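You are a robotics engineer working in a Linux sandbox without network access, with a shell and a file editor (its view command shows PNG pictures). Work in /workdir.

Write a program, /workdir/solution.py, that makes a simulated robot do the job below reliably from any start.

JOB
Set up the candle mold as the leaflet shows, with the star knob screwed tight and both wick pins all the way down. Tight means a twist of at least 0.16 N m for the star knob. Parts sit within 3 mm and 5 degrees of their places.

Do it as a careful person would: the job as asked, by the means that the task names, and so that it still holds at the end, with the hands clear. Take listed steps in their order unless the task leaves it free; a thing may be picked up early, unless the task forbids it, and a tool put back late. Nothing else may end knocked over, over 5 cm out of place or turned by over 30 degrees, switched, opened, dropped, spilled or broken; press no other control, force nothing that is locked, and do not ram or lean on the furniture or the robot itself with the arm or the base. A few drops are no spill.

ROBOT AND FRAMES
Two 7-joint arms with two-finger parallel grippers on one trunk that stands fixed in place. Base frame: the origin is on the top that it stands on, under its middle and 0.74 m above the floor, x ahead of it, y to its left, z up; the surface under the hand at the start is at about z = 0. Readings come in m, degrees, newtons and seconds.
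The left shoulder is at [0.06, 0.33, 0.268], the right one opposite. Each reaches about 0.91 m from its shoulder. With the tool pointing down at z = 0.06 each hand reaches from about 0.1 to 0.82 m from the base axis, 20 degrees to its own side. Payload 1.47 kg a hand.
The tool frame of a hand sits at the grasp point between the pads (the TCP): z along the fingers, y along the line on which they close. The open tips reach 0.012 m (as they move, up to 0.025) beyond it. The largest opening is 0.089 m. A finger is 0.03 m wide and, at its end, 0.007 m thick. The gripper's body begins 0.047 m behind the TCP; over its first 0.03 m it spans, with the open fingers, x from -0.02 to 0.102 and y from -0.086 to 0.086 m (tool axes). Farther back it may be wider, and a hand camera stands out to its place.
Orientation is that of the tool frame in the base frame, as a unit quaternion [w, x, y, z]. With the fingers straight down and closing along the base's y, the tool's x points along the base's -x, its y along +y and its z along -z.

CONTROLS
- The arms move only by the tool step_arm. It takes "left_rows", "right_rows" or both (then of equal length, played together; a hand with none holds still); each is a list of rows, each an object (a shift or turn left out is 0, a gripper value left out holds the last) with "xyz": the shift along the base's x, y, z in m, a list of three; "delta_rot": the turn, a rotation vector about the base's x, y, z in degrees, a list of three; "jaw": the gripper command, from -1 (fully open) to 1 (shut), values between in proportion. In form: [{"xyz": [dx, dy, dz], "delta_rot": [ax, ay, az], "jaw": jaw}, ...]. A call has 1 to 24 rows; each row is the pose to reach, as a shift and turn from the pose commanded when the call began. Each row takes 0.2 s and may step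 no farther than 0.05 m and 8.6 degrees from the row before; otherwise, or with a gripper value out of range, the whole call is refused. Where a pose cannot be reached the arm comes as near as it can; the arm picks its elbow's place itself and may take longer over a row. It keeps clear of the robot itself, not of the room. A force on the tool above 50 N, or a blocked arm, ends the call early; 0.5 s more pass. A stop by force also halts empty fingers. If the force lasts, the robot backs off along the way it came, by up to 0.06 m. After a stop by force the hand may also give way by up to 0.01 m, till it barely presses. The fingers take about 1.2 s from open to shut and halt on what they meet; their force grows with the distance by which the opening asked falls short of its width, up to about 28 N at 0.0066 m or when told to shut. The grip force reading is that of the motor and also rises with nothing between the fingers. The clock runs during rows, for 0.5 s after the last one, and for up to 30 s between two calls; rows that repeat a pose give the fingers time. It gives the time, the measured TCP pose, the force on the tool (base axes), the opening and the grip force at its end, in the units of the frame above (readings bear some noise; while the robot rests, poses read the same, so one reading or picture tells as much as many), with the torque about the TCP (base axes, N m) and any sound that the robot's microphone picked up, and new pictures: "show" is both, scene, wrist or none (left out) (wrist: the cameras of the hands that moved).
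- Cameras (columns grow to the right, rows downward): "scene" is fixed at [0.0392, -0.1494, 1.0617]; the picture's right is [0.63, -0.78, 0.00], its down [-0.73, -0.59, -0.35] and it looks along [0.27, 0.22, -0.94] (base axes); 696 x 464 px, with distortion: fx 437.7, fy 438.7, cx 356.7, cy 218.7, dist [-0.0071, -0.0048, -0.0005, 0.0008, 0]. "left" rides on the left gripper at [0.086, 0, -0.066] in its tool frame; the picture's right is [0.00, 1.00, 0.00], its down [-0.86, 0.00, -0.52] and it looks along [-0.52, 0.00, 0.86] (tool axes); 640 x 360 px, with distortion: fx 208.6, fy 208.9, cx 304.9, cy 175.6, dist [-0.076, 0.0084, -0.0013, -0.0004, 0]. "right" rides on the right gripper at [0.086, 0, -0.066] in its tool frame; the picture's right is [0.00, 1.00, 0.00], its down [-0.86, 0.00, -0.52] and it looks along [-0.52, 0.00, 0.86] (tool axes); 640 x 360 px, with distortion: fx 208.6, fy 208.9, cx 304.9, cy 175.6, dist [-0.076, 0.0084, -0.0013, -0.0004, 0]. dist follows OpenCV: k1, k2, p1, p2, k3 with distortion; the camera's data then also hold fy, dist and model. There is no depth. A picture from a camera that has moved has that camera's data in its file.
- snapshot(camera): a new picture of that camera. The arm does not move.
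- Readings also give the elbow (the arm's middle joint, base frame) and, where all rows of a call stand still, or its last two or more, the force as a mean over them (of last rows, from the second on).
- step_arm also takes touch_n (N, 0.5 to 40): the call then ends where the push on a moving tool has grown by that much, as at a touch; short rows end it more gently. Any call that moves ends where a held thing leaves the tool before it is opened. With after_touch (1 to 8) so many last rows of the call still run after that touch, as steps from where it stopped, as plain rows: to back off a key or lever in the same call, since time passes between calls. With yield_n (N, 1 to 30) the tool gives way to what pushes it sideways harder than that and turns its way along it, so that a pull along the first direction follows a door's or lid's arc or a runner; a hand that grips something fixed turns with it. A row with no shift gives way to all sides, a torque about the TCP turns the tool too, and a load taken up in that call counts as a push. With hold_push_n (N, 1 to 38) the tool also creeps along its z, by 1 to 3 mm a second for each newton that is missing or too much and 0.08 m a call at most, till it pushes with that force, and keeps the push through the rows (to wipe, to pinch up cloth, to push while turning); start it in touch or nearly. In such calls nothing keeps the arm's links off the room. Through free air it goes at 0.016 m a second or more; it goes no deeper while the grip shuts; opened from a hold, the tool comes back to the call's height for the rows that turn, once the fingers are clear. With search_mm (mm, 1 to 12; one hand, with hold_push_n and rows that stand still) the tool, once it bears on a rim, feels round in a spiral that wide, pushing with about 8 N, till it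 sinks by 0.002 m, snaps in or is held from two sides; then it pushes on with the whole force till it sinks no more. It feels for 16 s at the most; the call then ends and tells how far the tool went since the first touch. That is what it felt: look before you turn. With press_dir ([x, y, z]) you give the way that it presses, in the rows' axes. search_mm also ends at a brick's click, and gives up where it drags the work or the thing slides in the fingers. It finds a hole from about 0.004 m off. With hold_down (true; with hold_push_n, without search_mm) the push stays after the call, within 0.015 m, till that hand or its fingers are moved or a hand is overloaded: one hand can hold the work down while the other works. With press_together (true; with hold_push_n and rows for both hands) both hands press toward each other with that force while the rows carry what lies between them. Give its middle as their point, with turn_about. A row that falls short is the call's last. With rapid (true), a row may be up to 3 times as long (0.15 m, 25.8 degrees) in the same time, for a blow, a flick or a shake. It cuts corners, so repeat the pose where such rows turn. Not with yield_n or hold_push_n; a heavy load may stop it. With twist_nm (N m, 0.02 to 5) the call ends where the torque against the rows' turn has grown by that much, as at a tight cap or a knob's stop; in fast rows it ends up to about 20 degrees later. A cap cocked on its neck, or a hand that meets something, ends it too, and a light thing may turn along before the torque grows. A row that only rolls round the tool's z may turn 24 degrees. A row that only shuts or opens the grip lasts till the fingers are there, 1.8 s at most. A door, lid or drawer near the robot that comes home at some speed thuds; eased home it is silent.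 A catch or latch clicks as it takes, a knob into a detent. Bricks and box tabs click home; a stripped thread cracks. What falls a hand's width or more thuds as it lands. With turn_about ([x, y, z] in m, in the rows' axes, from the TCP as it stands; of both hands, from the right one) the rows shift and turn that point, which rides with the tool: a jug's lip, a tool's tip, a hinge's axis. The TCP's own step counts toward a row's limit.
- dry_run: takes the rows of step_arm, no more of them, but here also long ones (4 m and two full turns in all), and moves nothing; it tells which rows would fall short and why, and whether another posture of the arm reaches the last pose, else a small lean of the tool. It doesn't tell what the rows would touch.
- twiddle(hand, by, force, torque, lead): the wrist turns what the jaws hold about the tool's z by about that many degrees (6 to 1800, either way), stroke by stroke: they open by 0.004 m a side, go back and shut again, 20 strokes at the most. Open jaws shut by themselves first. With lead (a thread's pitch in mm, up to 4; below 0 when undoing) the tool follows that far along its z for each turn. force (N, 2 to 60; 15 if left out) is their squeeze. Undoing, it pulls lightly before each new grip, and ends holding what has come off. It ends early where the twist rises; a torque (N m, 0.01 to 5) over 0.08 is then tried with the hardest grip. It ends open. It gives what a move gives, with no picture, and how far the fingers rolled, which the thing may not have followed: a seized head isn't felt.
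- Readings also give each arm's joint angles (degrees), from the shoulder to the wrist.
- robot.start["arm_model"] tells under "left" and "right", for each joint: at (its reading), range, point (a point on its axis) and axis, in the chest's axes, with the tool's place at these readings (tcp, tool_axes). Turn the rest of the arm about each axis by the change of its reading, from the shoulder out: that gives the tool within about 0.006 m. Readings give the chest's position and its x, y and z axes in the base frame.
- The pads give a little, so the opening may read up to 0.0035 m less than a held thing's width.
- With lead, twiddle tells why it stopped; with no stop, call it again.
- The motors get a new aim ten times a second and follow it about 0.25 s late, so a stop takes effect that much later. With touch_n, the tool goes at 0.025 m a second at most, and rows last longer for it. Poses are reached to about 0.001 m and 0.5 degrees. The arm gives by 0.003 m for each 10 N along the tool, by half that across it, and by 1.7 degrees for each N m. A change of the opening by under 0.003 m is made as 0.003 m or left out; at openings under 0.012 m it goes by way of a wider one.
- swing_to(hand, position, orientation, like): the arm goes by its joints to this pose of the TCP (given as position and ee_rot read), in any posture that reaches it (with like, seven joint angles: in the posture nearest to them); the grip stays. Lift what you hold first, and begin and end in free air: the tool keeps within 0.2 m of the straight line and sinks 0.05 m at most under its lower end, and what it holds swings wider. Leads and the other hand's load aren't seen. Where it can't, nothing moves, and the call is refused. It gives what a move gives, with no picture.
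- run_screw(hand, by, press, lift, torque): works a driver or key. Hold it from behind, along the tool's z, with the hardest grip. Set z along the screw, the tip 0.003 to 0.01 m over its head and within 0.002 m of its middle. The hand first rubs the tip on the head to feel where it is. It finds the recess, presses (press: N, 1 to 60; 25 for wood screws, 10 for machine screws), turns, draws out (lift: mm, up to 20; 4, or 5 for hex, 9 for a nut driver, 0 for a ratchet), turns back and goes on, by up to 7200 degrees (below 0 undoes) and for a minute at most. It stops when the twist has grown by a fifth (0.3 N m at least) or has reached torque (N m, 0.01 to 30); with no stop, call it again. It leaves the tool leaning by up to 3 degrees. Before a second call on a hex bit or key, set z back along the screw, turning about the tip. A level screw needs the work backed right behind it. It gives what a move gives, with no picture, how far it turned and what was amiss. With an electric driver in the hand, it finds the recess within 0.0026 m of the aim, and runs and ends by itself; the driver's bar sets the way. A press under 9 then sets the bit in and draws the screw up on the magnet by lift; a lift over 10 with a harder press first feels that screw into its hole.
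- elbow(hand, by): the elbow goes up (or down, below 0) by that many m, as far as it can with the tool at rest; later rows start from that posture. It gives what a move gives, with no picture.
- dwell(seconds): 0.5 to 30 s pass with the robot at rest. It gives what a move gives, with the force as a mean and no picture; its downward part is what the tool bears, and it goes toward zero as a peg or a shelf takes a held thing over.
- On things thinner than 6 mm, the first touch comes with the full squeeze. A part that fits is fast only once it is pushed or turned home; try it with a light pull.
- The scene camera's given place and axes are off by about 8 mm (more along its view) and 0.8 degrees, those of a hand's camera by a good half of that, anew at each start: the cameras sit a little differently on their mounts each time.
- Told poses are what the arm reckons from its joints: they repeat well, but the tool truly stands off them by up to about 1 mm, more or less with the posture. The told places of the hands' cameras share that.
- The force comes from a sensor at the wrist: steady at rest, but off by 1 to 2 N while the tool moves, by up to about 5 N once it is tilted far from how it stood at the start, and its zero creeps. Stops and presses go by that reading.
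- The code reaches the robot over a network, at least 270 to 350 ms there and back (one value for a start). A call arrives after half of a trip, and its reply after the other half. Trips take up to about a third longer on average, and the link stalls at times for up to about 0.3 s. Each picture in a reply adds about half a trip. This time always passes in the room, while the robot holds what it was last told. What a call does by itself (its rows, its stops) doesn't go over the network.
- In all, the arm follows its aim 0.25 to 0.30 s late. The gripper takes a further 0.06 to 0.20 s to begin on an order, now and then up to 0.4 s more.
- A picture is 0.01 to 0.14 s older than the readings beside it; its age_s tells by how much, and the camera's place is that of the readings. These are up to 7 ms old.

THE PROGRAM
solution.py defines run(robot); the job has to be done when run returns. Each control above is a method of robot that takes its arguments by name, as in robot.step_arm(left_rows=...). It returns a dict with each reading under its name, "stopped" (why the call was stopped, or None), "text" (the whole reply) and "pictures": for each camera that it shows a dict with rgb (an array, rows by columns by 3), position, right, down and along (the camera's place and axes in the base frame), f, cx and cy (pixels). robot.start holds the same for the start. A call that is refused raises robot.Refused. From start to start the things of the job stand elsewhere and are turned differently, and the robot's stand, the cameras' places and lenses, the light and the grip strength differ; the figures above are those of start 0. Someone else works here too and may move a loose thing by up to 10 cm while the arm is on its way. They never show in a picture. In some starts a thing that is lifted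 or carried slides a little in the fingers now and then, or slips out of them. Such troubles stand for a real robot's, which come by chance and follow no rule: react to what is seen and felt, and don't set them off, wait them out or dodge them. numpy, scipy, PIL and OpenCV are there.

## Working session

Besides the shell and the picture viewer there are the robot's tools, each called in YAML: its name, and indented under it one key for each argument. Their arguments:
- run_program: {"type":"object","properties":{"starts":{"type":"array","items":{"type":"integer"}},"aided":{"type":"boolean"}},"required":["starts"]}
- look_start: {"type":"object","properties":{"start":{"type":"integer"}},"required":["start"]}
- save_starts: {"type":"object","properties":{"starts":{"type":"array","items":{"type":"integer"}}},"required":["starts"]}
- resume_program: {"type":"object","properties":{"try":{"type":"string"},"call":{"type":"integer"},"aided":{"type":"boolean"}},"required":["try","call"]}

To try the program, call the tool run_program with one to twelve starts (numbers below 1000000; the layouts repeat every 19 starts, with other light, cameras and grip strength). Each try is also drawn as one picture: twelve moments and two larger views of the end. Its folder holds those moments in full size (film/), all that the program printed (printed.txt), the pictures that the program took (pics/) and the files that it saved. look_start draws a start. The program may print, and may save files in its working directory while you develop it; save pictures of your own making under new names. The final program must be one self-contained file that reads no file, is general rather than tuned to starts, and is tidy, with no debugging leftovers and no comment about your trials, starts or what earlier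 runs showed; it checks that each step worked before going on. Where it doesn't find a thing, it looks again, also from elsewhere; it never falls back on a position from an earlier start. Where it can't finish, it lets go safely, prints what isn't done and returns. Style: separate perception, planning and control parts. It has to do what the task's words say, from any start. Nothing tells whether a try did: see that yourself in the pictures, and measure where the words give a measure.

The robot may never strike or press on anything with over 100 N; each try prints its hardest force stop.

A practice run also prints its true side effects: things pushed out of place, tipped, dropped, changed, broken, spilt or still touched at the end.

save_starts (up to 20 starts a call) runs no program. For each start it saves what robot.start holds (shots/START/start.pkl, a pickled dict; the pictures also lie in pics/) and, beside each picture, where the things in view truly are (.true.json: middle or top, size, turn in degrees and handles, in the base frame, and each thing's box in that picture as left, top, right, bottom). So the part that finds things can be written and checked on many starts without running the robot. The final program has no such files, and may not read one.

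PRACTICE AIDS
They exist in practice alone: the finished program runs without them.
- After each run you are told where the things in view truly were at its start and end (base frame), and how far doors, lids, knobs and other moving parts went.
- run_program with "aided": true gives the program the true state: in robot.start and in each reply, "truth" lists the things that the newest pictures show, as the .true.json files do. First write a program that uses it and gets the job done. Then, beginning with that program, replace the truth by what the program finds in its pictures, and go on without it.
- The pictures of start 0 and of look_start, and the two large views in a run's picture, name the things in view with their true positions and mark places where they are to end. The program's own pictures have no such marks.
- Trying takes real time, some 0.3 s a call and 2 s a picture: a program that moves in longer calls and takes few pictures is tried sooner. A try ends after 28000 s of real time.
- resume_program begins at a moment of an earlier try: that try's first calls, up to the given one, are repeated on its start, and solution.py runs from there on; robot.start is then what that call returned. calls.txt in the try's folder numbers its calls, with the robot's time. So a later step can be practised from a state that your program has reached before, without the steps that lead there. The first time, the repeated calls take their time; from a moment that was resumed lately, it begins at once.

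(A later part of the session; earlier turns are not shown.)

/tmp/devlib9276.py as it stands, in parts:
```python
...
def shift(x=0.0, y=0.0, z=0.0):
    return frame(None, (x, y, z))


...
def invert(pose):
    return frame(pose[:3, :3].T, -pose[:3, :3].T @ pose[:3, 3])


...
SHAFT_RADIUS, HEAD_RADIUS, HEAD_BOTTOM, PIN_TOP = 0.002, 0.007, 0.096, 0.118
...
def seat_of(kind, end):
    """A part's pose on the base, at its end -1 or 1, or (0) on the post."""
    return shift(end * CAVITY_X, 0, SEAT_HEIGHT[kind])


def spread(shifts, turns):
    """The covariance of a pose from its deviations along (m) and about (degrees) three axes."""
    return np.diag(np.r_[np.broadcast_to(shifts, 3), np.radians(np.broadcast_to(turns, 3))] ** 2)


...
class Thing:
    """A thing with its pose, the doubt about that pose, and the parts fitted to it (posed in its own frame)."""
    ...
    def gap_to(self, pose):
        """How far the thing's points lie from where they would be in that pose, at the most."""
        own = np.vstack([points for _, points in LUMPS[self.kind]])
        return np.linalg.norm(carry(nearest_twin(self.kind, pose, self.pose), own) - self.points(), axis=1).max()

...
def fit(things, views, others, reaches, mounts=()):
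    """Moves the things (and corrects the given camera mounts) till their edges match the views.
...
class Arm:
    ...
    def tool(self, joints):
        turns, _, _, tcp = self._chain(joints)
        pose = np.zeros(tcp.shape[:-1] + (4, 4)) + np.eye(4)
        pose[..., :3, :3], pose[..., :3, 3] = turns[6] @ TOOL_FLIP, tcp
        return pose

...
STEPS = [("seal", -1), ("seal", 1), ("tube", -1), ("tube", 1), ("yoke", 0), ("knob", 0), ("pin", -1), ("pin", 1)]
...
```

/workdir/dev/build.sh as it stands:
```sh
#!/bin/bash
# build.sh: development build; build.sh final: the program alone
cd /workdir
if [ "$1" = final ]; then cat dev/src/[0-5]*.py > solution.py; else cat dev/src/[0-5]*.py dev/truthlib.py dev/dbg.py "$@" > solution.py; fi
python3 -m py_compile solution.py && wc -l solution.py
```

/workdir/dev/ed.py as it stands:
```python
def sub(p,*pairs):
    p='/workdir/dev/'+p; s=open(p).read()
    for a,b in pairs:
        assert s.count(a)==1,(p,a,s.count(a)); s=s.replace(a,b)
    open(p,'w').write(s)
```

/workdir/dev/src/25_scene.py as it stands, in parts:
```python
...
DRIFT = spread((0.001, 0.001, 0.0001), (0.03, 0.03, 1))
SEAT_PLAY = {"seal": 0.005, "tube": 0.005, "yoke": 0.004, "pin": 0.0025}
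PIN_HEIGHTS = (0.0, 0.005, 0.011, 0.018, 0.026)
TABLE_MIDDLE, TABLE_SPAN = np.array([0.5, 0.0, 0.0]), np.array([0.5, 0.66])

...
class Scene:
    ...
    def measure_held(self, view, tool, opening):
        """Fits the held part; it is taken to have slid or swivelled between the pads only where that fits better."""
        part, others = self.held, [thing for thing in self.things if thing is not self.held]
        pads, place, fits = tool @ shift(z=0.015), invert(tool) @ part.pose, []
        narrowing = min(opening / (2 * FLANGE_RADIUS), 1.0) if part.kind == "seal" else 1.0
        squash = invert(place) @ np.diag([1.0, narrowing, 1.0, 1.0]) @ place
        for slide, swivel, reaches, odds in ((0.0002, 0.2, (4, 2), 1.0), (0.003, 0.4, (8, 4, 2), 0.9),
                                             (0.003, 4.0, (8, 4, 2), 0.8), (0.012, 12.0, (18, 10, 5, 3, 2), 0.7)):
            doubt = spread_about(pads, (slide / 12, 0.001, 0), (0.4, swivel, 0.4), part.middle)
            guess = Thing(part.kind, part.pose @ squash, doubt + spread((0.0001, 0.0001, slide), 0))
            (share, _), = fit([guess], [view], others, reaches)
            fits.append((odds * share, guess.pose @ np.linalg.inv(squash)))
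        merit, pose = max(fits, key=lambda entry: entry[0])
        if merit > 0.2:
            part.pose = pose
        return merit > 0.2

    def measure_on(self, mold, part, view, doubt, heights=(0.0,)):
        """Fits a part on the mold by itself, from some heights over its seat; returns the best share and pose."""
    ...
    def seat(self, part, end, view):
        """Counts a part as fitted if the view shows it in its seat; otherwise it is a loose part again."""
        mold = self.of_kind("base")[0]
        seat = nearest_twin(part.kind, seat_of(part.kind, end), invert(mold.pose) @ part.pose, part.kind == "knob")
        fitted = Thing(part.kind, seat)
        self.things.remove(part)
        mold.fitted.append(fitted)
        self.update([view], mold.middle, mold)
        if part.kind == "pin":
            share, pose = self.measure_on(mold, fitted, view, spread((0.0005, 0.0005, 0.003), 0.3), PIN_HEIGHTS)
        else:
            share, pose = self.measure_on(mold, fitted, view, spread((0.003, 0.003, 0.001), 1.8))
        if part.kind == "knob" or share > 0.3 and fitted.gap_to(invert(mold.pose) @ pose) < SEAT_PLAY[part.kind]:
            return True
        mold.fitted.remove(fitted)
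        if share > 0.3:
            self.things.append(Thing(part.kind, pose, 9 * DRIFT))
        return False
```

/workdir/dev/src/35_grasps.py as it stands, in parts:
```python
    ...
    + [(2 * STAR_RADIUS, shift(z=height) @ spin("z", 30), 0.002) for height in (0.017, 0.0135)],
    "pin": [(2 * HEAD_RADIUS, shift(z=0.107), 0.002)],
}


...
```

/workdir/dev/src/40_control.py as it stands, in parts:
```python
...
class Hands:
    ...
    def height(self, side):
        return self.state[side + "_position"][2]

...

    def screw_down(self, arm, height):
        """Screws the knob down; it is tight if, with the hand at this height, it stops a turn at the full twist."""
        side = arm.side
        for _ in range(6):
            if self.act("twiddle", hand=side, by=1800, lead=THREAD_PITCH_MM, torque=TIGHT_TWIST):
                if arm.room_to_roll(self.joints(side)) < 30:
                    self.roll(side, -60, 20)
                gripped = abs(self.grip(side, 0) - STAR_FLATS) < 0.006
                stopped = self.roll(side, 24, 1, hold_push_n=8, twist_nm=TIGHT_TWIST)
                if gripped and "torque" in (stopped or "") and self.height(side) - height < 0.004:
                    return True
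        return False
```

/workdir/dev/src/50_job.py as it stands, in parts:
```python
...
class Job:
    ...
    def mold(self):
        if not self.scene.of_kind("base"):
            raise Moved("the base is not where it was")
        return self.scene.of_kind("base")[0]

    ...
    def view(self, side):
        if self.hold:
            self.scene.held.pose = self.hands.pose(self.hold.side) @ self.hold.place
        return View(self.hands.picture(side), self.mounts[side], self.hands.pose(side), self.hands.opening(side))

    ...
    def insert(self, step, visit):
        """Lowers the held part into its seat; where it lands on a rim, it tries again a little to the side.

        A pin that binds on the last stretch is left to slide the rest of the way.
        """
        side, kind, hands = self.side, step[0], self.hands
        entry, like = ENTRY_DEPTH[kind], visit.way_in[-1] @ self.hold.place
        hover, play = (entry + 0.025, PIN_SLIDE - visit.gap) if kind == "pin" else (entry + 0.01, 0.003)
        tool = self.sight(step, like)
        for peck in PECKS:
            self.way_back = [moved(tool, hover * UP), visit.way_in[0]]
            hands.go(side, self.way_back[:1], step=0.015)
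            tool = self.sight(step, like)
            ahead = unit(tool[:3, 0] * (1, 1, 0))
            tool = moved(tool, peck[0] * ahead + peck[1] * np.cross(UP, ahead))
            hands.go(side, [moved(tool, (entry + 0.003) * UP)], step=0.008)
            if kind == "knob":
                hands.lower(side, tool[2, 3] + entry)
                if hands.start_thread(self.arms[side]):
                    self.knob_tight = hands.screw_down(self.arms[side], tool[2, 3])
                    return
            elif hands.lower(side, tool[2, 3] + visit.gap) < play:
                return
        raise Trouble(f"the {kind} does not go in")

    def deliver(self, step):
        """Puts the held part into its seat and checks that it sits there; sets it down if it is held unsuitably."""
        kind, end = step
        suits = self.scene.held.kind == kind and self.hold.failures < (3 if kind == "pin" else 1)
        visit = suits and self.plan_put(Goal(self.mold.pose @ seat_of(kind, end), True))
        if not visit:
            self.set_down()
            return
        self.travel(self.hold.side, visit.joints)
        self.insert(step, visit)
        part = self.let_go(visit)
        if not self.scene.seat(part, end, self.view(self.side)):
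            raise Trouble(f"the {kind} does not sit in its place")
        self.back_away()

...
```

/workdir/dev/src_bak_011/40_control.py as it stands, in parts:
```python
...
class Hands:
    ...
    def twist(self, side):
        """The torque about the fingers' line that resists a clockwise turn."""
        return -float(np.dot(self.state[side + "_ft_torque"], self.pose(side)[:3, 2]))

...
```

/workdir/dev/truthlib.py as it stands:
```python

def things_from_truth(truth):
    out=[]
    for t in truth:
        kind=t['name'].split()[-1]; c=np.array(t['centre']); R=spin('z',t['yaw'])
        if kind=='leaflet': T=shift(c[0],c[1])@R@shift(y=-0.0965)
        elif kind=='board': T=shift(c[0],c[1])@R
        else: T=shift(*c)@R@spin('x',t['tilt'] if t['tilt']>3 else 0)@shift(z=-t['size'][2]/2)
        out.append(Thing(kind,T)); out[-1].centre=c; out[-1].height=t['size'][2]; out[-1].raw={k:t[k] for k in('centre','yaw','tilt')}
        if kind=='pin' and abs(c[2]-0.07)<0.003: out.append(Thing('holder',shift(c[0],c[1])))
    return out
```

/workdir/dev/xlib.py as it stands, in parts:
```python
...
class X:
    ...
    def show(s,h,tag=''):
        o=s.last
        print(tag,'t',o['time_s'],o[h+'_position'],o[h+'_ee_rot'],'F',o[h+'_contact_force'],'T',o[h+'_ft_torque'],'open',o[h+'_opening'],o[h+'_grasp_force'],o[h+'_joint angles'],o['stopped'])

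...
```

```bash
cd /workdir; cat runs/021_start60/printed.txt; grep -n "c20[5-9]\|c21[0-9]\|c22[0-9]\|^!!\|^>> fetch\|^>> search" runs/021_start60/log.txt | tail -50 | cut -c1-230; cat dev/plan1.py; cat dev/mock1.py
```

```text
At the seal: the seal slipped out.
At the pin: the left arm was stopped on its way: stopped (left hand): the held thing left the tool; the commanded pose is now the measured one.
At the pin: no way was found to take the pin.
At the pin: no way was found to take the pin.
At the pin: no way was found to take the pin.
At the pin: no way was found to take the pin.
Not done: a pin is not fitted.
se:r0 se:l0 se:l0 tu:l0 tu:r-45 yo:r0 kn:l0 pi:l0 pi:l0 cpu 80
31:>> fetch 
77:>> fetch 
98:!! check_hold Moved the seal slipped out
99:!! take Moved the seal slipped out
101:>> search 
103:>> fetch 
148:>> fetch 
193:>> fetch 
242:>> fetch 
289:>> fetch 
352:>> fetch 
372:!! deliver Trouble the left arm was stopped on its way: stopped (left hand): the held thing left the tool; the commanded pose is now the measured one
374:>> search 
376:>> fetch 
416:   c205 t515 step_ l 9x xyz=[0.0, 0.0, -8.0] {'touch_n': 3} -> [525.6, -43.0, 236.7] F[-0.5, 0.1, 0.2] Tz0.03 op14.0/28 
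417:   c206 t520 step_ l 21x xyz=[0.0, 0.0, -83.4] {'touch_n': 3} -> [525.7, -42.8, 152.8] F[-0.3, 0.3, 0.1] Tz0.02 op13.6/28 
418:   c207 t522 step_ l 10x xyz=[0.0, 0.0, -9.5] {'touch_n': 3} -> [526.1, -42.5, 145.7] F[-0.2, 0.4, 0.2] Tz0.03 op13.6/28 stopped in row 10 (left hand): the force on the tool changed by as much as was asked; the commanded pose 
419:   c208 t524 step_ l 3x xyz=[0.0, 0.0, 0.0] {'hold_push_n': 5} -> [526.4, -42.8, 144.7] F[-0.2, 0.3, 4.5] Tz0.02 op13.6/28 
421:   c209 t526 step_ l 1x jaw=0.28  -> [526.3, -42.8, 144.6] F[-0.1, -0.1, 0.1] Tz0.02 op31.5/0 
422:   c210 t527 step_ l 3x xyz=[0.1, 0.1, 40.0]  -> [526.1, -42.2, 181.4] F[-0.2, 0.0, 0.1] Tz0.02 op31.5/0 
423:   c211 view60
425:   c212 t529 step_ l 1x xyz=[-1.0, 0.2, 22.0] delta_rot=[0.15, 0.0, -0.02]  -> [524.9, -42.3, 203.5] F[-0.3, -0.1, -0.1] Tz0.03 op31.5/0 
426:>> fetch 
427:!! fetch Stuck no way was found to take the pin
428:>> search 
429:   c213 view61
430:   c214 t538 swing l   -> [319.9, 200.4, 379.8] F[0.0, 0.3, 0.0] Tz0.01 op31.5/0 
431:   c215 view62
432:   c216 t542 swing l   -> [500.4, -0.3, 379.8] F[0.1, 0.2, -0.1] Tz0.01 op31.5/0 
433:   c217 view63
434:>> fetch 
435:!! fetch Stuck no way was found to take the pin
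436:>> search 
437:   c218 view64
438:>> fetch 
439:!! fetch Stuck no way was found to take the pin
440:>> search 
441:   c219 view65
442:>> fetch 
443:!! fetch Stuck no way was found to take the pin
444:   c220 t563 swing l   -> [465.6, 262.5, 424.9] F[0.1, 0.2, 0.2] Tz0.03 op31.5/0 
445:   c221 t565 swing l   -> [198.7, 599.0, 399.9] F[0.3, 0.1, 0.3] Tz0.02 op31.5/0 
"""planning-only test: plan1.py layout[:variant] ...   variant: rN random layout N; kind=attitude drop"""
import sys,time,numpy as np
from mock1 import Mock,S
def scatter(m,t,rng,att,near=None):
    for _ in range(500):
        R=S.spin('z',rng.uniform(0,360))@(S.spin('x',att) if t.kind=='yoke' else S.spin('y',att)@S.spin('z',30))
        c=(near if near is not None else t.middle)*(1,1,0); d=rng.normal(size=3)*(0.06,0.06,0); u=S.Thing(t.kind,R); u.pose=S.moved(R,c+d-u.middle*(1,1,0)-(0,0,u.points()[:,2].min()))
        P=np.vstack([x.surface() for x in u.solids()])
        for b in m.things:
            if b.kind=='board' and b.solids()[0].distance(P*(1,1,0)+(0,0,0.004)).max()<0: u.pose[2,3]+=0.0091; P[:,2]+=0.0091
        if all(x.distance(P).min()>(0 if o.kind=='board' else 0.012) for o in m.things if o is not t for x in o.solids()) and m.table[2]+0.07<u.middle[1]<m.table[3]-0.07 and 0.15<u.middle[0]<min(0.85,m.table[1]-0.07): t.pose=u.pose; return
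STAT=[]
def run(arg):
    st,_,var=arg.partition(':'); m=Mock(int(st)); t0=time.process_time(); out=[]; first=[]
    if var.startswith('r'):
        rng=np.random.default_rng(int(var[1:])*100+int(st)); b=max([t for t in m.things if t.kind=='board'],key=lambda b:-min(np.linalg.norm(b.middle-k.middle) for k in m.things if k.kind=='knob'))
        for k,atts in (('seal',[0]),('tube',[0,0,90]),('knob',[0,0,0,54,90])):
            t=min([t for t in m.things if t.kind==k],key=lambda t:np.linalg.norm(t.middle-b.middle)); scatter(m,t,rng,rng.choice(atts),b.middle)
    elif var:
        k,_,att=var.partition('='); att,_,seed=att.partition('/'); rng=np.random.default_rng(int(seed or 0)*100+int(st)); t=[t for t in m.things if t.kind==k][-1]; scatter(m,t,rng,float(att),(t.middle+m.base.middle)/2); first=[k]
    sc=S.Scene([a.column(0.065) for a in m.arms.values()]); sc.things=m.things; x0,x1,y0,y1=m.table
    sc.bare_spots=S.lattice(np.arange(0.14,x1-0.04,0.02),np.arange(y0+0.04,y1-0.04,0.02),(0,))
    P=S.Planner(m.arms,sc,m.q.get); m.q.update(P.rest)
    def swing(h,q,load=None):
        r=S.Route(P.space(h,other_joints=m.q[S.OTHER[h]]),m.q[h],q,0.06,load,[]).find()
        if r is None: out.append('NOWAY')
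        elif load is not None:
            Q=np.vstack([np.linspace(a,b,12) for a,b in zip([m.q[h]]+r,r)]); X=m.arms[h].tool(Q)[:,:3,3]; up=X[:,2].max()-max(X[0,2],X[-1,2]); ln=np.linalg.norm(np.diff(X,axis=0),axis=1).sum()
            out[-1]+=f'<{len(r)} {up*100:.0f} {ln*100:.0f} j{np.abs(np.diff(Q,axis=0)).max(1).sum():.0f}>'; STAT.append((up,ln))
        elif len(r)>3: out.append(f'~{len(r)}')
        m.q[h]=q
    for step in S.STEPS:
        quick=first and step[0] not in first
        for k in range(6):
            seat=S.Goal(m.base.pose@S.seat_of(*step),True); t1=time.process_time()
            if quick: part=sc.of_kind(step[0])[0]; break
            try: tr=P.fetch(sc.of_kind(step[0]),seat)
            except S.Trouble: out.append(f'FAIL:{step[0]}[{time.process_time()-t1:.0f}s]'); part=min(sc.of_kind(step[0]),key=lambda t:-t.tilt); print('   ',part.kind,part.middle.round(3),round(part.tilt),round(np.degrees(np.arctan2(part.pose[1,2],part.pose[0,2])))); break
            h=tr.take.side; part=tr.part; dt=time.process_time()-t1
            out.append(f'{step[0][:2]}:{h[0]}{tr.grasp.pitch}({tr.cost:.0f})'+'*'*(not tr.goal.on_mold)+(f'[{dt:.0f}s]' if dt>6 else ''))
            if np.abs(m.q[S.OTHER[h]]-P.rest[S.OTHER[h]]).max()>1: swing(S.OTHER[h],P.rest[S.OTHER[h]])
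            swing(h,tr.take.joints); m.q[h]=m.arms[h].follow(m.q[h],tr.take.way_in[1:]+tr.take.way_out)[-1] if m.arms[h].follow(m.q[h],tr.take.way_in[1:]+tr.take.way_out) is not None else m.q[h]
            sc.held=part; put=P.put(h,part,tr.grasp,tr.goal,m.q[h])
            if put is None: out.append('NOPUT'); sc.held=None; break
            swing(h,put.joints,S.Thing(part.kind,S.invert(tr.grasp.pose))); sc.held=None
            part.pose=put.way_in[-1]@S.invert(tr.grasp.pose); part.pose[2,3]-=part.points()[:,2].min(); q=m.arms[h].follow(m.q[h],put.way_in[1:]+put.way_out); m.q[h]=m.q[h] if q is None else q[-1]
            if tr.goal.on_mold: break
            out[-1]+=f'{part.tilt:.0f}g{put.gap}' if part.tilt>2 else ''
            if part.kind in('yoke','seal') and part.tilt<(80 if part.kind=='yoke' else 68): part.pose=S.shift(*part.pose[:2,3])@S.spin('z',S.heading(part.pose))
        else: out.append('LOOP')
        sc.things.remove(part); m.base.fitted.append(S.Thing(step[0],S.seat_of(*step)))
    print(arg,' '.join(out),f'cpu {time.process_time()-t0:.0f}',flush=True)
for a in sys.argv[1:]: run(a)
print('loaded',len(STAT),'mean rise/len',np.mean(STAT,0).round(3),'high',sum(u>0.1 for u,_ in STAT))
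"""Offline closed-loop mock: kinematics, crude contacts, flat renderer. usage: mock1.py start[:trouble] ..."""
import sys,pickle,json,time,glob,cv2,numpy as np
sys.path.insert(0,'/workdir/dev')
from data import S
from scipy.spatial.transform import Rotation
TILT={(8,'seal'):178,(10,'seal'):-2,(13,'knob'):-10,(16,'seal'):87,(18,'knob'):23}
def all_truth(st):
    d={}
    for k in (st%19,st%19+19):
      for f in glob.glob(f'/workdir/shots/{k}/pics/*.true.json'):
        for x in json.load(open(f))['things']: d[(x['name'],tuple(np.round(x['centre'],2)))]=x
    return list(d.values())
PAINT=dict(metal=(150,150,150),red=(190,40,35),yellow=(235,200,70),slate=(55,57,65),blue=(40,110,210),pale=(225,225,222)); PAINT['not mat']=(165,140,115); PAINT['pale or not mat']=(225,225,222)
class Mock:
    class Refused(Exception): pass
    def __init__(s,st,trouble='',seed=0):
        s.rng=np.random.default_rng(st+1000*seed); s.trouble=trouble
        s.start=pickle.load(open(f'/workdir/shots/{st}/start.pkl','rb')); s.things=[]
        for t in S.things_from_truth(all_truth(st)):
            if any(u.kind==t.kind and np.linalg.norm(u.middle-t.middle)<0.02 for u in s.things): continue
            if t.kind in('seal','knob') and t.tilt>3:
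                h=TILT.get((st%19,t.kind))
                if h is None:
                    b=min([u for u in S.things_from_truth(all_truth(st)) if u.kind=='board'],key=lambda u:np.linalg.norm(u.middle-t.centre)); d=t.centre-b.middle; h=np.degrees(np.arctan2(d[1],d[0])); h=90*round(h/90)
                t.pose=S.shift(*t.centre)@S.spin('z',h)@S.spin('y',t.raw['tilt'])@S.spin('z',30)@S.shift(z=-t.height/2)
            s.things.append(t)
        B=[t for t in s.things if t.kind=='board']; b0=[t for t in s.things if t.kind=='base'][0]
        if len(B)==1:
            c=np.mean([t.middle for t in s.things if t.kind=='pin'],0); s.things.append(S.Thing('board',S.shift(*(c*(1,1,0)))@S.spin('z',0)@S.shift(*(-c*(1,1,0)))@B[0].pose)); d=S.unit((c-B[0].middle)*(1,1,0)); ax=np.eye(3)[np.abs(d).argmax()]*np.sign(d[np.abs(d).argmax()]); s.things[-1].pose=S.moved(B[0].pose,ax*0.45)
        s.base=[t for t in s.things if t.kind=='base'][0]; s.base.pose=S.moved(s.base.pose,(0,0,-s.base.pose[2,3]))
        s.table=(-0.1,0.65,-0.5,0.7) if s.base.pose[0,3]<0.35 else (-0.1,1.05,-0.39,0.38)
        s.arms={h:S.Arm(h,s.start) for h in S.SIDES}; s.q={h:np.array(s.start[h+'_joint angles']) for h in S.SIDES}; s.op={h:0.0889 for h in S.SIDES}
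        s.mount={h:S.Mount(np.array([0.086,0,-0.066]),S.nudged(np.eye(4),s.rng.normal(size=6)*np.r_[[0.004]*3,[0.007]*3],np.zeros(3))) for h in S.SIDES}
        s.held={}; s.t=0; s.force=0; s.twist=0; s.knob=None; s.seated=[]; s.pics=0; s.carried=0; s.log=[]; s.side='left'
        s.start.update(s.out()); s.start['pictures']={h:s.picture(h,False) for h in S.SIDES}
    def tool(s,h): return s.arms[h].tool(s.q[h])
    def out(s,stopped=None):
        o=dict(stopped=stopped,time_s=round(s.t,1),text='')
        for h in S.SIDES:
            T=s.tool(h); x,y,z,w=Rotation.from_matrix(T[:3,:3]).as_quat()
            o.update({h+'_position':T[:3,3].round(4).tolist(),h+'_ee_rot':[w,x,y,z],h+'_joint angles':s.q[h].round(1).tolist(),h+'_opening':s.op[h],h+'_grasp_force':20*(h in s.held),h+'_contact_force':[0,0,s.force],h+'_ft_torque':[0,0,s.twist]})
        return o
    def picture(s,h,draw=True):
        T=s.tool(h); R=T[:3,:3]@np.array([[0,1,0],[-0.8572,0,-0.515],[-0.515,0,0.8572]]).T
        p=dict(position=S.carry(T,[0.086,0,-0.066]),right=R[:,0],down=R[:,1],along=R[:,2],f=208.6,fy=208.6,cx=305.,cy=176.,dist=[0]*5,rgb=np.zeros((360,640,3),np.uint8))
        if not draw: return p
        V=S.View(p,s.mount[h],T,s.op[h]); im=np.zeros((1080,1920,3),np.uint8); im[:]=(140,105,75); C=S.invert(V.camera); eye=V.camera[:3,3]
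        def fill(P,col):
            L=S.carry(C,P)
            if L[:,2].max()<0.02: return
            if L[:,2].min()<0.02:
                a=L[L[:,2]>=0.02][:,None]; b=L[L[:,2]<0.02][None]; L=np.vstack([a[:,0],(a+(b-a)*((a[...,2:]-0.02)/(a[...,2:]-b[...,2:]))).reshape(-1,3)])
            u=((L[:,:2]/L[:,2:]*208.6+(305,176))+0.5)*3-0.5
            cv2.fillConvexPoly(im,np.int32(np.round(cv2.convexHull(np.float32(u))*16)),col,8,4)
        fill(S.lattice(s.table[:2],s.table[2:],(0,)),(70,113,108)); items=[]
        for t in s.things:
            if t.kind in('board','base'):
                if t.kind=='board': fill(t.points(),PAINT['not mat']); continue
                fill(S.carry(t.pose,S.slab(0.17,0.076,0.01,0,0.012)),(120,120,120)); fill(S.carry(t.pose,S.RIMS['base'][0][0]),(225,225,228))
                for r in S.RIMS['base'][1:]: fill(S.carry(t.pose,r[0]),(175,175,178))
            for i,(paint,l) in enumerate(S.LUMPS[t.kind]):
                P=S.carry(t.pose,l); lv=1 if t.kind=='seal' and t in s.seated else 0
                items.append((np.linalg.norm(P.mean(0)-eye)+lv-0.2*(t.kind in('yoke','knob','pin') and P[:,2].mean()>0.1)-0.1*(t.kind in('knob','pin') and P[:,2].mean()>0.118),P,PAINT[paint],t if i==len(S.LUMPS[t.kind])-1 or t.kind=='yoke' else None))
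        for so in V.hand: items.append((np.linalg.norm(so.pose[:3,3]-eye)-0.3,so.surface(),(35,35,35),None))
        for _,P,col,t in sorted(items,key=lambda x:-x[0]):
            fill(P,col)
            if t and t.kind!='base':
                for rim,face,side in S.RIMS.get(t.kind,[]):
                    R_=S.carry(t.pose,rim)
                    if face*t.pose[:3,2]@(eye-R_.mean(0))>0: fill(R_,(240,240,240) if side>0 else (25,22,22))
        im=cv2.GaussianBlur(cv2.resize(im,(640,360),interpolation=cv2.INTER_AREA),(0,0),0.6)
        p['rgb']=np.uint8(np.clip(im+s.rng.normal(size=im.shape)*2,0,255)); s.pics+=1; s.last=p['rgb']
        return p
    def snapshot(s,camera): s.t+=0.5; return dict(pictures={camera:s.picture(camera)},stopped=None)
    def sync(s):
        for h,(t,pl) in s.held.items():
            if t is not s.knob: t.pose=s.tool(h)@pl
    def check(s,h,path,what):
        held=s.held.get(h); T=s.arms[h].tool(path)
        near=[t for t in s.things if not(held and t is held[0])]
        sp=S.Space(s.arms[h],[x for t in near for x in t.solids()],s.arms[S.OTHER[h]],s.q[S.OTHER[h]]); sp.other_radii=sp.other_radii-0.06
        g=min(sp.hand_gaps(T,s.op[h]).min()+0.002,sp.link_gaps(path).min()+0.01)
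        if held and what=='swing': g=min(g,sp.load_gaps(T,S.Thing(held[0].kind,held[1])).min()+0.003)
        if g<-0.0025: print(f'   !! collision {what} {h} {g*1000:.1f} mm at t={s.t:.0f}')
    def events(s,h,goal):
        kind,_,what=s.trouble.partition('.')
        if h in s.held and s.held[h][0].kind==kind and what.startswith('drop'):
            t,_=s.held.pop(h); s.op[h]=0; s.trouble=''; att=what[4:] or '0'
            R=S.spin('z',s.rng.uniform(0,360))@(S.spin('x',float(att)) if kind=='yoke' else S.spin('y',float(att))@S.spin('z',30))
            for _ in range(200):
                p=t.middle*(1,1,0)+s.rng.normal(size=3)*(0.08,0.08,0); u=S.Thing(kind,R); u.pose=S.moved(R,p-u.middle*(1,1,0)-(0,0,u.points()[:,2].min()))
                if all(x.distance(u.points()).min()>0.005 for o in s.things if o is not t for x in o.solids()) and s.table[2]+0.08<p[1]<s.table[3]-0.08 and 0.2<p[0]<s.table[1]-0.08: break
            t.pose=u.pose; print('   [dropped at',p.round(2),']'); return 'the thing left the hand'
        if h in s.held and s.held[h][0].kind==kind and what=='slide':
            t,pl=s.held[h]; s.held[h]=(t,S.invert(s.tool(h))@S.moved(t.pose,(0,0,-0.004))); s.trouble=''; print('   [slid]')
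        if what=='move':
            for t in s.things:
                if t.kind==kind and t not in s.seated and np.linalg.norm((t.middle-goal)[:2])<0.06 and goal[2]<0.3 and (kind!='base' or h in s.held):
                    for _ in range(200):
                        a=s.rng.uniform(0,6.3); d=s.rng.uniform(0.03,0.1); N=S.nudged(np.eye(4),np.array([d*np.cos(a),d*np.sin(a),0,0,0,s.rng.normal()*0.3]),t.middle*(1,1,0)); u=S.Thing(kind,N@t.pose)
                        if kind!='base': u.pose[2,3]-=u.points()[:,2].min()
                        P=np.vstack([x.surface() for x in u.solids()])
                        if all(x.distance(P).min()>0.005 for o in s.things if o is not t and o not in s.seated for x in o.solids()) and u.middle[0]>0.17:
                            t.pose=u.pose
                            for o in s.seated if kind=='base' else (): o.pose=N@o.pose
                            print('   [moved by %.0f mm]'%(d*1000)); break
                    s.trouble=''; break
    def swing_to(s,hand,position,orientation,like):
        path=np.linspace(s.q[hand],like,20); s.check(hand,path,'swing'); s.t+=1.5+np.abs(path[0]-path[-1]).max()/60
        s.q[hand]=np.array(like); s.sync(); st=s.events(hand,np.array(position)); s.sync(); return s.out(st)
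    def floor(s,t):
        """lowest height for the held thing's lowest point"""
        P=t.points(); low=P[P[:,2]<P[:,2].min()+0.001].mean(0); end=t.pose[:3,3] if t.tilt<90 else S.carry(t.pose,[0,0,S.TUBE_LENGTH]); loc=S.carry(S.invert(s.base.pose),end)
        if abs(loc[0])<0.085 and abs(loc[1])<0.038:
            e=np.hypot(abs(loc[0])-(0 if t.kind in('yoke','knob') else 0.045),loc[1]); s.err=e; ok=e<{'tube':0.002,'seal':0.002}.get(t.kind,0.0013)
            return S.SEAT_HEIGHT[t.kind]+(0 if ok and t.kind!='knob' else S.ENTRY_DEPTH[t.kind]),ok
        return 0.0,False
    def goto(s,h,poses):
        path=s.arms[h].follow(s.q[h],poses)
        if path is None:
            lo,hi=s.arms[h].low.copy(),s.arms[h].high.copy(); s.arms[h].low=lo-5; s.arms[h].high=hi+5; path=s.arms[h].follow(s.q[h],poses); s.arms[h].low,s.arms[h].high=lo,hi
        if path is None: print('   !! fell short',h,s.t); return
        s.check(h,path,'move'); s.q[h]=path[-1]; s.sync()
    def step_arm(s,**k):
        st=None; s.force=0; s.twist=0
        for h in S.SIDES:
            rows=k.get(h+'_rows')
            if rows is None: continue
            assert 1<=len(rows)<=24,len(rows)
            X=np.array([[0]*6]+[list(r.get('xyz',[0,0,0]))+list(r.get('delta_rot',[0,0,0])) for r in rows],float); d=np.diff(X,axis=0); T=s.tool(h)
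            assert np.linalg.norm(d[:,:3],axis=1).max()<=0.05 and (np.linalg.norm(d[:,3:],axis=1).max()<=8.6 or np.abs(np.cross(d[:,3:],T[:3,2])).max()<0.01 and np.abs(d[:,3:]).max()<=24)
            s.t+=0.9+0.2*len(rows)
            ps=[S.frame(Rotation.from_rotvec(x[3:],degrees=True).as_matrix()@T[:3,:3],T[:3,3]+x[:3]) for x in X[1:]]
            held=s.held.get(h)
            if 'hold_push_n' in k and not X[:,3:].any(): ps=[S.moved(T,(0,0,-0.01))]
            if held and held[0] is s.knob:
                if X[-1,2]>0 and not X[-1,3:].any(): s.force=-3; continue
                if s.tight and 'twist_nm' in k: s.twist=0.23; st='the torque grew'; continue
            elif held and ps[-1][2,3]<T[2,3]:
                u=S.Thing(held[0].kind,ps[-1]@held[1]); f,ok=s.floor(u); over=f-u.points()[:,2].min()
                if over>0:
                    if 'touch_n' not in k and 'hold_push_n' not in k: print('   !! rammed',over)
                    ps=[S.moved(ps[-1],(0,0,over))]; st='touch'; s.log.append(f'{held[0].kind[:2]}{s.err*1000:.1f}') if f>0 and 'touch_n' in k else 0
            if held and held[0].kind=='knob' and s.knob is None and 'hold_push_n' in k and X[-1,3:].any() and s.floor(held[0])[1]: s.knob=held[0]; s.tight=False
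            if 'jaw' in rows[-1]:
                s.t+=1; want=(1-rows[-1]['jaw'])/2*0.0889
                if want>s.op[h]:
                    s.op[h]=want
                    if held:
                        t=s.held.pop(h)[0]; f,ok=s.floor(t); t.pose=S.moved(t.pose,(0,0,(f-t.points()[:,2].min()) if t is not s.knob else 0))
                        if ok and t not in s.seated:
                            loc=S.invert(s.base.pose)@t.pose; t.pose=s.base.pose@S.nearest_twin(t.kind,S.seat_of(t.kind,0 if t.kind in('yoke','knob') else np.sign(loc[0,3])),loc,t.kind=='knob'); s.seated.append(t)
                        elif not ok and t.tilt<(60 if t.kind=='seal' else 25): t.pose=S.shift(*t.pose[:2,3],f)@S.spin('z',S.heading(t.pose))
                        elif t.kind=='yoke' and t.tilt<80: t.pose=S.shift(*t.pose[:2,3],f)@S.spin('z',S.heading(t.pose))@S.shift(x=0.03*np.sign(t.pose[2,0])); print('   [toppled]')
                        elif not ok: print('   [left tilted %.0f]'%t.tilt)
                elif not held:
                    old=s.op[h]; s.op[h]=want; best=None
                    for t in s.things if want<old-0.004 and (want==0 or abs(want-0.0475)<1e-4 or abs(want-0.0405)<1e-4) else ():
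                        if t.kind in S.SEAT_HEIGHT:
                            P=S.lattice(np.linspace(-0.015,0.015,7),np.arange(-old/2,old/2,0.0005),(0.006,0.012,0.018)); ins=np.min([x.distance(S.carry(T,P)) for x in t.solids()],0)<0
                            if ins.any(): best=(t,P[ins,1].min(),P[ins,1].max())
                    if best:
                        t,a,b=best; s.op[h]=b-a if t.kind!='knob' else 0.032; s.held[h]=(t,S.shift(y=-(a+b)/2)@S.invert(T)@t.pose); s.sync()
                        if t in s.seated and t is not s.knob: s.seated.remove(t)
            s.goto(h,ps)
        return s.out(st)
    def twiddle(s,hand,by,lead,torque):
        s.t+=110; assert s.knob; T=s.tool(hand); s.held.pop(hand,None); s.op[hand]=0.048; d=s.knob.pose[2,3]-S.SEAT_HEIGHT['knob']
        s.knob.pose=s.base.pose@S.seat_of('knob',0)@S.spin('z',S.heading(T)-S.heading(s.base.pose)); s.goto(hand,[S.moved(T,(0,0,-d))]); s.tight=True
        return s.out('the twist at the wrist rose to the torque asked for')
if __name__=='__main__':
    for a in sys.argv[1:]:
        st,_,tr=a.partition(':'); m=Mock(int(st),tr); t0=time.time(); print('==',a,flush=True); J=S.Job(m); plans=[]
        take=J.take
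        def logged(t): plans.append(f'{t.part.kind[:2]}:{t.take.side[0]}{t.grasp.pitch}({t.cost:.0f})'+'*'*(not t.goal.on_mold)); take(t)
        J.take=logged; J.assemble(); J.finish()
        print('  ',' '.join(plans),'|',' '.join(m.log),f'| seated {len(m.seated)} sim {m.t:.0f} pics {m.pics} cpu {time.time()-t0:.0f}',flush=True); cv2.imwrite('/tmp/last.png',m.last[:,:,::-1])
```

```bash
cd /workdir/dev; cp -r src src_bak_021; python3 - <<'E'
from ed import sub
sub('src/25_scene.py',
('''        """Fits the held part; it is taken to have slid or swivelled between the pads only where that fits better."""
''','''        """Fits the held part; it is taken to have slid or swivelled between the pads only where that fits better.

        A pose gains nothing by hiding edges that would otherwise show.
        """
'''),
('''            (share, _), = fit([guess], [view], others, reaches)
            fits.append((odds * share, guess.pose @ np.linalg.inv(squash)))
''','''            (share, shown), = fit([guess], [view], others, reaches)
            usual = usual or max(shown, 1)
            fits.append((odds * share * min(shown / usual, 1), guess.pose @ np.linalg.inv(squash)))
'''),
('''pads, place, fits = tool @ shift(z=0.015), invert(tool) @ part.pose, []''','''pads, place, fits, usual = tool @ shift(z=0.015), invert(tool) @ part.pose, [], None'''),
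('''SEAT_PLAY = {"seal": 0.005, "tube": 0.005, "yoke": 0.004, "pin": 0.0025}
PIN_HEIGHTS = (0.0, 0.005, 0.011, 0.018, 0.026)
''','''SEAT_PLAY = {"seal": 0.005, "tube": 0.005, "yoke": 0.004, "knob": 0.004, "pin": 0.0025}
HEIGHTS_OVER_SEAT = {"knob": (0.0, 0.004, 0.007), "pin": (0.0, 0.005, 0.011, 0.018, 0.026)}
'''),
('''        """Counts a part as fitted if the view shows it in its seat; otherwise it is a loose part again."""
''','''        """Counts a part as fitted if the view shows it in its seat; otherwise it is a loose part again.

        The knob is on its thread by then and stays there; it fails the check only if it clearly shows too high.
        """
'''),
('''        if part.kind == "pin":
            share, pose = self.measure_on(mold, fitted, view, spread((0.0005, 0.0005, 0.003), 0.3), PIN_HEIGHTS)
        else:
            share, pose = self.measure_on(mold, fitted, view, spread((0.003, 0.003, 0.001), 1.8))
        if part.kind == "knob" or share > 0.3 and fitted.gap_to(invert(mold.pose) @ pose) < SEAT_PLAY[part.kind]:
            return True
        mold.fitted.remove(fitted)
        if share > 0.3:
            self.things.append(Thing(part.kind, pose, 9 * DRIFT))
        return False
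''','''        if part.kind in HEIGHTS_OVER_SEAT:
            doubt, least = spread((0.0005, 0.0005, 0.003), (0.3, 0.3, 1.8)), 0.6
        else:
            doubt, least = spread((0.003, 0.003, 0.001), 1.8), 0.3
        share, pose = self.measure_on(mold, fitted, view, doubt, HEIGHTS_OVER_SEAT.get(part.kind, (0.0,)))
        shown, seated = share > least, fitted.gap_to(invert(mold.pose) @ pose) < SEAT_PLAY[part.kind]
        if part.kind == "knob" or shown and seated:
            return seated or not shown
        mold.fitted.remove(fitted)
        if shown:
            self.things.append(Thing(part.kind, pose, 9 * DRIFT))
        return False
'''))
sub('src/40_control.py',
('''    def screw_down(self, arm, height):
        """Screws the knob down; it is tight if, with the hand at this height, it stops a turn at the full twist."""
''','''    def screw_down(self, arm):
        """Screws the knob down; it is tight if, firmly gripped, it stops a slow turn at the full twist."""
'''),
(''' and self.height(side) - height < 0.004:''',''':'''))
sub('src/50_job.py',
('''hands.screw_down(self.arms[side], tool[2, 3])''','''hands.screw_down(self.arms[side])'''),
('''        if not self.scene.seat(part, end, self.view(self.side)):
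''','''        if not self.scene.seat(part, end, self.view(self.side)):
            self.knob_tight &= kind != "knob"
'''))
sub('src/35_grasps.py',
('''    "pin": [(2 * HEAD_RADIUS, shift(z=0.107), 0.002)],
''','''    "pin": [(2 * HEAD_RADIUS, shift(z=0.107), 0.002)]
    + [(2 * SHAFT_RADIUS, shift(z=height), 0.0015) for height in (0.075, 0.05)],
'''))
E
./build.sh; cat data.py | head -40; grep -n "report pin" ../runs/021*/log.txt | cut -c1-100; tail -5 ../runs/021_start60/calls.txt; cat ../runs/021_start60/*.txt | grep -i "pin" | tail -20 | cut -c1-250; ls ../runs/021_start60 | head -20
```

```text
2221 solution.py
import pickle,glob,sys,json,numpy as np,cv2
sys.path.insert(0,'/workdir/dev')
from sheet import sheet
np.set_printoptions(precision=4,suppress=True,linewidth=200)
def load(run):
    fs=sorted(glob.glob(f'/workdir/runs/{run}/view*.pkl'))
    return [pickle.load(open(f,'rb')) for f in fs] if fs else pickle.load(open(f'/workdir/runs/{run}/log.pkl','rb'))
def tile(ims,cols,out):
    ims=list(ims)
    while len(ims)%cols: ims.append(np.zeros_like(ims[0]))
    cv2.imwrite(out,np.vstack([np.hstack(ims[i:i+cols]) for i in range(0,len(ims),cols)])[:,:,::-1])
RUNS=sorted(r.split('/')[-1] for r in glob.glob('/workdir/runs/009*'))
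import subprocess,importlib.util
def lib():
    src=''.join(open(f).read() for f in sorted(glob.glob('/workdir/dev/src/[0-5]*.py')))+open('/workdir/dev/truthlib.py').read()
    import os,types; m=types.ModuleType('devlib'); f='/tmp/devlib%d.py'%os.getpid(); open(f,'w').write(src); sys.modules['devlib']=m; exec(compile(src,f,'exec'),m.__dict__); return m
S=lib()
def tool_of(v,side=None):
    side=side or v['side']; w,x,y,z=v['state'][side+'_ee_rot']; return S.frame(S.Rotation.from_quat([x,y,z,w]).as_matrix(),v['state'][side+'_position'])
def new_mounts(): return {h:S.Mount(np.array([0.086,0,-0.066])) for h in S.SIDES}
def view_of(v,mounts): return S.View(v['pic'],mounts[v['side']],tool_of(v),v['state'][v['side']+'_opening'])
def draw(view,things,reach=3,zoom=1,box=None,others=()):
    im=view.rgb; x0=y0=0
    if box is not None:
        c=view.pixels(box[0][None])[0]; x0=int(np.clip(c[0]-box[1],0,640-2*box[1])); y0=int(np.clip(c[1]-box[2],0,360-2*box[2])); im=im[y0:y0+2*box[2],x0:x0+2*box[1]]
    im=cv2.resize(im,None,fx=zoom,fy=zoom,interpolation=cv2.INTER_CUBIC)
    mem=[(t,k,p,[s.at(p) for s in S.SOLIDS[k]]) for t in list(things)+[o for o in others if o not in things] for k,p in t.members()]
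    for t,k,p,own in mem:
        if k=='holder' or t not in things: continue
        P,sl,off,sure=S.find_edges(view,k,p,[s for m in mem if m[3] is not own for s in m[3]],reach)
        if len(P):
            for u,o,s in zip((view.pixels(P)-(x0,y0)+0.5)*zoom-0.5,off,sure):
                good=s*np.exp(-o*o/2); cv2.circle(im,tuple(np.round(u).astype(int).tolist()),int(zoom>2),(0,255,0) if good>0.4 else (255,0,255),-1)
    return im
../runs/021_start52/log.txt:396:report pin 0.91 [-0.0, -0.2, -0.4] 0.1
../runs/021_start52/log.txt:448:report pin 0.97 [-0.0, 0.1, 0.1] 0.0
../runs/021_start53/log.txt:419:report pin 0.86 [-0.1, 0.1, -0.4] 0.0
../runs/021_start53/log.txt:470:report pin 0.94 [-0.0, 0.0, 0.1] 0.0
../runs/021_start54/log.txt:397:report pin 0.94 [0.0, -0.3, -0.5] 0.1
../runs/021_start54/log.txt:448:report pin 0.91 [-0.1, -0.2, 0.5] 0.1
../runs/021_start55/log.txt:406:report pin 0.97 [-0.0, -0.1, -0.1] 0.0
../runs/021_start55/log.txt:462:report pin 0.99 [0.0, -0.0, -0.5] 0.0
../runs/021_start56/log.txt:577:report pin 0.93 [-0.0, -0.1, -0.9] 0.1
../runs/021_start56/log.txt:627:report pin 0.96 [0.0, -0.0, 0.0] 0.0
../runs/021_start57/log.txt:418:report pin 0.96 [0.0, 0.0, 0.2] 0.0
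../runs/021_start57/log.txt:471:report pin 0.94 [0.0, 0.0, -0.9] 0.0
../runs/021_start58/log.txt:380:report pin 0.38 [0.0, 0.0, -0.4] 0.0
../runs/021_start58/log.txt:429:report pin 0.8 [0.0, -0.3, -1.2] 0.1
../runs/021_start59/log.txt:437:report pin 0.98 [0.0, -0.2, -1.6] 0.1
../runs/021_start59/log.txt:490:report pin 0.97 [0.0, -0.0, -0.6] 0.0
../runs/021_start60/log.txt:424:report pin 0.98 [0.0, -0.1, -0.8] 0.1
../runs/021_start61/log.txt:416:report pin 0.97 [-0.0, -0.2, -0.3] 0.1
../runs/021_start61/log.txt:469:report pin 0.99 [0.0, 0.2, -0.3] 0.1
../runs/021_start62/log.txt:375:report pin 0.86 [-0.0, -0.0, -1.6] 0.0
../runs/021_start62/log.txt:425:report pin 0.9 [0.0, 0.2, -0.3] 0.1
../runs/021_start63/log.txt:462:report pin 0.95 [-0.0, -0.3, 0.0] 0.1
../runs/021_start63/log.txt:515:report pin 0.97 [0.0, -0.0, -0.0] 0.0
217 542.4 s snapshot
218 547.5 s snapshot
219 554.2 s snapshot
220 562.6 s swing_to
221 564.8 s swing_to
<< survey [('leaflet', [520.0, 131.0, 1.0], 0), ('base', [480.0, -43.0, 1.0], 0), ('board', [683.0, -39.0, -0.0], 0), ('board', [225.0, -40.0, -0.0], 0), ('tube', [180.0, -35.0, 9.0], 0), ('tube', [842.0, -183.0, 24.0], 89), ('seal', [661.0, -84.0, 9
<< look_at ('pin', None, 0.8)
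<< look_at ('pin', None, 0.8)
<< look_at ('pin', None, 0.85)
<< look_at ('pin', None, 0.84)
report pin 0.98 [0.0, -0.1, -0.8] 0.1
!! fetch Stuck no way was found to take the pin
!! fetch Stuck no way was found to take the pin
!! fetch Stuck no way was found to take the pin
!! fetch Stuck no way was found to take the pin
At the pin: the left arm was stopped on its way: stopped (left hand): the held thing left the tool; the commanded pose is now the measured one.
At the pin: no way was found to take the pin.
At the pin: no way was found to take the pin.
At the pin: no way was found to take the pin.
At the pin: no way was found to take the pin.
Not done: a pin is not fitted.
calls.txt
film
film.png
log.txt
mounts.pkl
pics
printed.txt
solution.py
view001.pkl
view002.pkl
view003.pkl
view004.pkl
view005.pkl
view006.pkl
view007.pkl
view008.pkl
view009.pkl
view010.pkl
view011.pkl
view012.pkl
```

```bash
cd /workdir/dev; cat > x_resume.py <<'E'

def prepare(job, spy):
    job.scene.last_fitted = [Thing(k, seat_of(k, e)) for k, e in STEPS[:7]]
    job.knob_tight = True
E
./build.sh dev/x_resume.py; export OMP_NUM_THREADS=1; (python3 plan1.py 3:pin=87/1 3:pin=87/2 7:pin=87/1 5:pin=87/3 > /tmp/p1.txt 2>&1 &)
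```

```text
2225 solution.py
```

resume_program:
  try: "021_start60"
  call: 212

```text
start 60: the program ran to its end; ended at 840 s after 116 calls; force stops 0; side effects: none; picture: runs/022_start60/film.png
truly, at the start (base frame, m): mold base middle [0.48, -0.043, 0.062], turned 2.0 degrees; mold seal middle [0.267, -0.095, 0.018], turned 0.0 degrees; mold tube middle [0.18, -0.035, 0.052], turned 0.0 degrees; wick pin middle [0.269, -0.027, 0.07], turned 0.0 degrees; mold seal middle [0.662, -0.084, 0.018], turned 120.0 degrees; mold tube middle [0.811, -0.157, 0.024], turned -129.0 degrees; wick pin middle [0.64, -0.028, 0.07], turned 0.0 degrees; mold yoke middle [0.225, 0.032, 0.018], turned 0.0 degrees; star knob middle [0.702, 0.044, 0.021], turned -121.0 degrees; candle mold leaflet middle [0.539, 0.223, 0.133], turned -11.0 degrees; star knob board middle [0.684, -0.039, 0.025], turned 0.0 degrees; yoke board middle [0.225, -0.04, 0.025], turned 0.0 degrees
truly, at the end (base frame, m): mold base middle [0.48, -0.043, 0.062], turned 2.0 degrees; mold seal middle [0.435, -0.045, 0.019], turned 56.0 degrees; mold tube middle [0.525, -0.041, 0.062], turned 8.0 degrees; wick pin middle [0.526, -0.042, 0.08], turned 58.0 degrees; mold seal middle [0.526, -0.042, 0.019], turned -147.0 degrees; mold tube middle [0.435, -0.045, 0.062], turned 54.0 degrees; wick pin middle [0.62, -0.067, 0.013], turned 134.0 degrees; mold yoke middle [0.48, -0.044, 0.108], turned 2.0 degrees; star knob middle [0.48, -0.043, 0.128], turned 163.0 degrees
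At the pin: the leaflet or the base was not found.
At the pin: the leaflet or the base was not found.
At the pin: the leaflet or the base was not found.
At the pin: the leaflet or the base was not found.
Not done: a pin is not fitted.
 cpu 76
```

```bash
cd /workdir/dev; cat /tmp/p1.txt; head -40 ../runs/022_start60/log.txt | cut -c1-200; cat s5.py; python3 s5.py 022_start60 1 2 3 4 5 6
```

```text
3:pin=87/1 pi:l0(1)<1 1 17 j25> pi:r90(6)*<1 1 19 j31>87g0.0 pi:l-45(10)<3 4 35 j103> cpu 9
3:pin=87/2 pi:l0(1)<1 1 17 j25> pi:l-90(6)*<2 2 26 j27>87g0.0 pi:l-45(10)[7s]<3 4 35 j103> cpu 11
7:pin=87/1 pi:r0(1)<1 1 13 j45> pi:l85(7)*[35s]<1 2 21 j54>87g0.0 pi:l-45(11)[6s]<2 2 32 j110> cpu 44
5:pin=87/3 pi:l0(1)<1 0 8 j53> pi:r-45(10)[60s]<2 0 15 j70> cpu 62
loaded 11 mean rise/len [0.016 0.217] high 0
>> survey 
   c1 t532 step_ l 5x xyz=[0.0, 0.0, 176.6]  -> [524.7, -42.3, 379.0] F[-0.2, 0.0, -0.3] Tz0.03 op31.5/0 
   c2 t533 step_ r 1x xyz=[0.0, 0.0, 0.0]  -> [200.2, -599.8, 399.9] F[-0.3, -0.3, 0.2] Tz-0.01 op38.4/0 
   c3 t535 swing l   -> [466.7, 390.9, 425.8] F[-0.2, 0.0, 0.2] Tz0.02 op31.5/0 
   c4 t537 swing l   -> [199.4, 599.9, 400.1] F[-0.4, -0.1, 0.7] Tz0.02 op31.5/0 
   c5 t540 swing r   -> [319.7, -199.9, 379.5] F[-0.4, -0.2, -0.3] Tz0.0 op38.4/0 
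   c6 view1
   c7 t543 swing r   -> [500.4, 0.2, 380.0] F[0.0, -0.4, -0.1] Tz0.0 op38.4/0 
   c8 view2
   c9 t545 swing r   -> [465.4, -264.0, 425.3] F[-0.1, -0.7, 0.1] Tz-0.01 op38.4/0 
   c10 t548 swing r   -> [199.4, -600.0, 400.1] F[-0.3, -0.5, 0.0] Tz0.0 op38.4/0 
   c11 t550 swing l   -> [319.8, 199.9, 380.0] F[-0.1, 0.0, 0.2] Tz0.01 op31.5/0 
   c12 view3
   c13 t553 swing l   -> [500.1, -0.4, 379.2] F[0.1, -0.2, 0.2] Tz0.02 op31.5/0 
   c14 view4
   c15 t564 swing l   -> [461.8, 422.2, 425.7] F[-0.1, 0.1, 0.1] Tz0.02 op31.5/0 
   c16 t567 swing l   -> [201.2, 599.6, 400.5] F[-0.2, 0.3, 0.0] Tz0.03 op31.5/0 
   c17 t570 swing r   -> [400.1, -299.3, 379.4] F[-0.3, -0.4, 0.4] Tz0.02 op38.4/0 
   c18 view5
   c19 t573 swing r   -> [549.7, -99.9, 379.1] F[-0.1, -0.3, 0.1] Tz0.0 op38.4/0 
   c20 view6
   c21 t578 swing r   -> [399.9, -100.0, 380.2] F[-0.2, -0.2, -0.1] Tz-0.01 op38.4/0 
   c22 view7
   c23 t583 swing r   -> [199.4, -600.3, 399.2] F[0.2, -0.2, 0.3] Tz0.0 op38.4/0 
   c24 t587 swing l   -> [399.9, 300.0, 380.0] F[0.0, 0.1, 0.0] Tz0.03 op31.5/0 
   c25 view8
   c26 t590 swing l   -> [549.5, 99.7, 379.8] F[0.0, 0.2, 0.1] Tz0.01 op31.5/0 
   c27 view9
   c28 t596 swing l   -> [400.4, 100.2, 380.4] F[-0.1, 0.0, 0.0] Tz0.02 op31.5/0 
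   c29 view10
!! survey Stuck the leaflet or the base was not found
>> survey 
   c30 t608 step_ l 1x xyz=[0.0, 0.0, 0.0]  -> [400.4, 100.3, 380.3] F[0.1, -0.1, -0.1] Tz0.02 op31.5/0 
   c31 t609 step_ r 1x xyz=[0.0, 0.0, 0.0]  -> [199.8, -600.2, 399.2] F[0.0, -0.4, 0.4] Tz-0.01 op38.4/0 
   c32 t613 swing l   -> [199.4, 600.4, 399.7] F[-0.2, 0.1, 0.4] Tz0.02 op31.5/0 
   c33 t616 swing r   -> [319.6, -200.0, 379.8] F[-0.4, -0.4, 0.1] Tz0.01 op38.4/0 
   c34 view11
   c35 t619 swing r   -> [500.4, 0.9, 379.4] F[-0.1, -0.6, -0.2] Tz-0.02 op38.4/0 
   c36 view12
   c37 t621 swing r   -> [465.3, -264.2, 425.4] F[0.2, -0.2, -0.1] Tz0.0 op38.4/0 
from data import *
V=load(sys.argv[1]); tile([cv2.putText(V[int(i)-1]['pic']['rgb'].copy(),i,(5,20),0,0.7,(255,0,0),2) for i in sys.argv[2:]],2,'/tmp/a.png')
```

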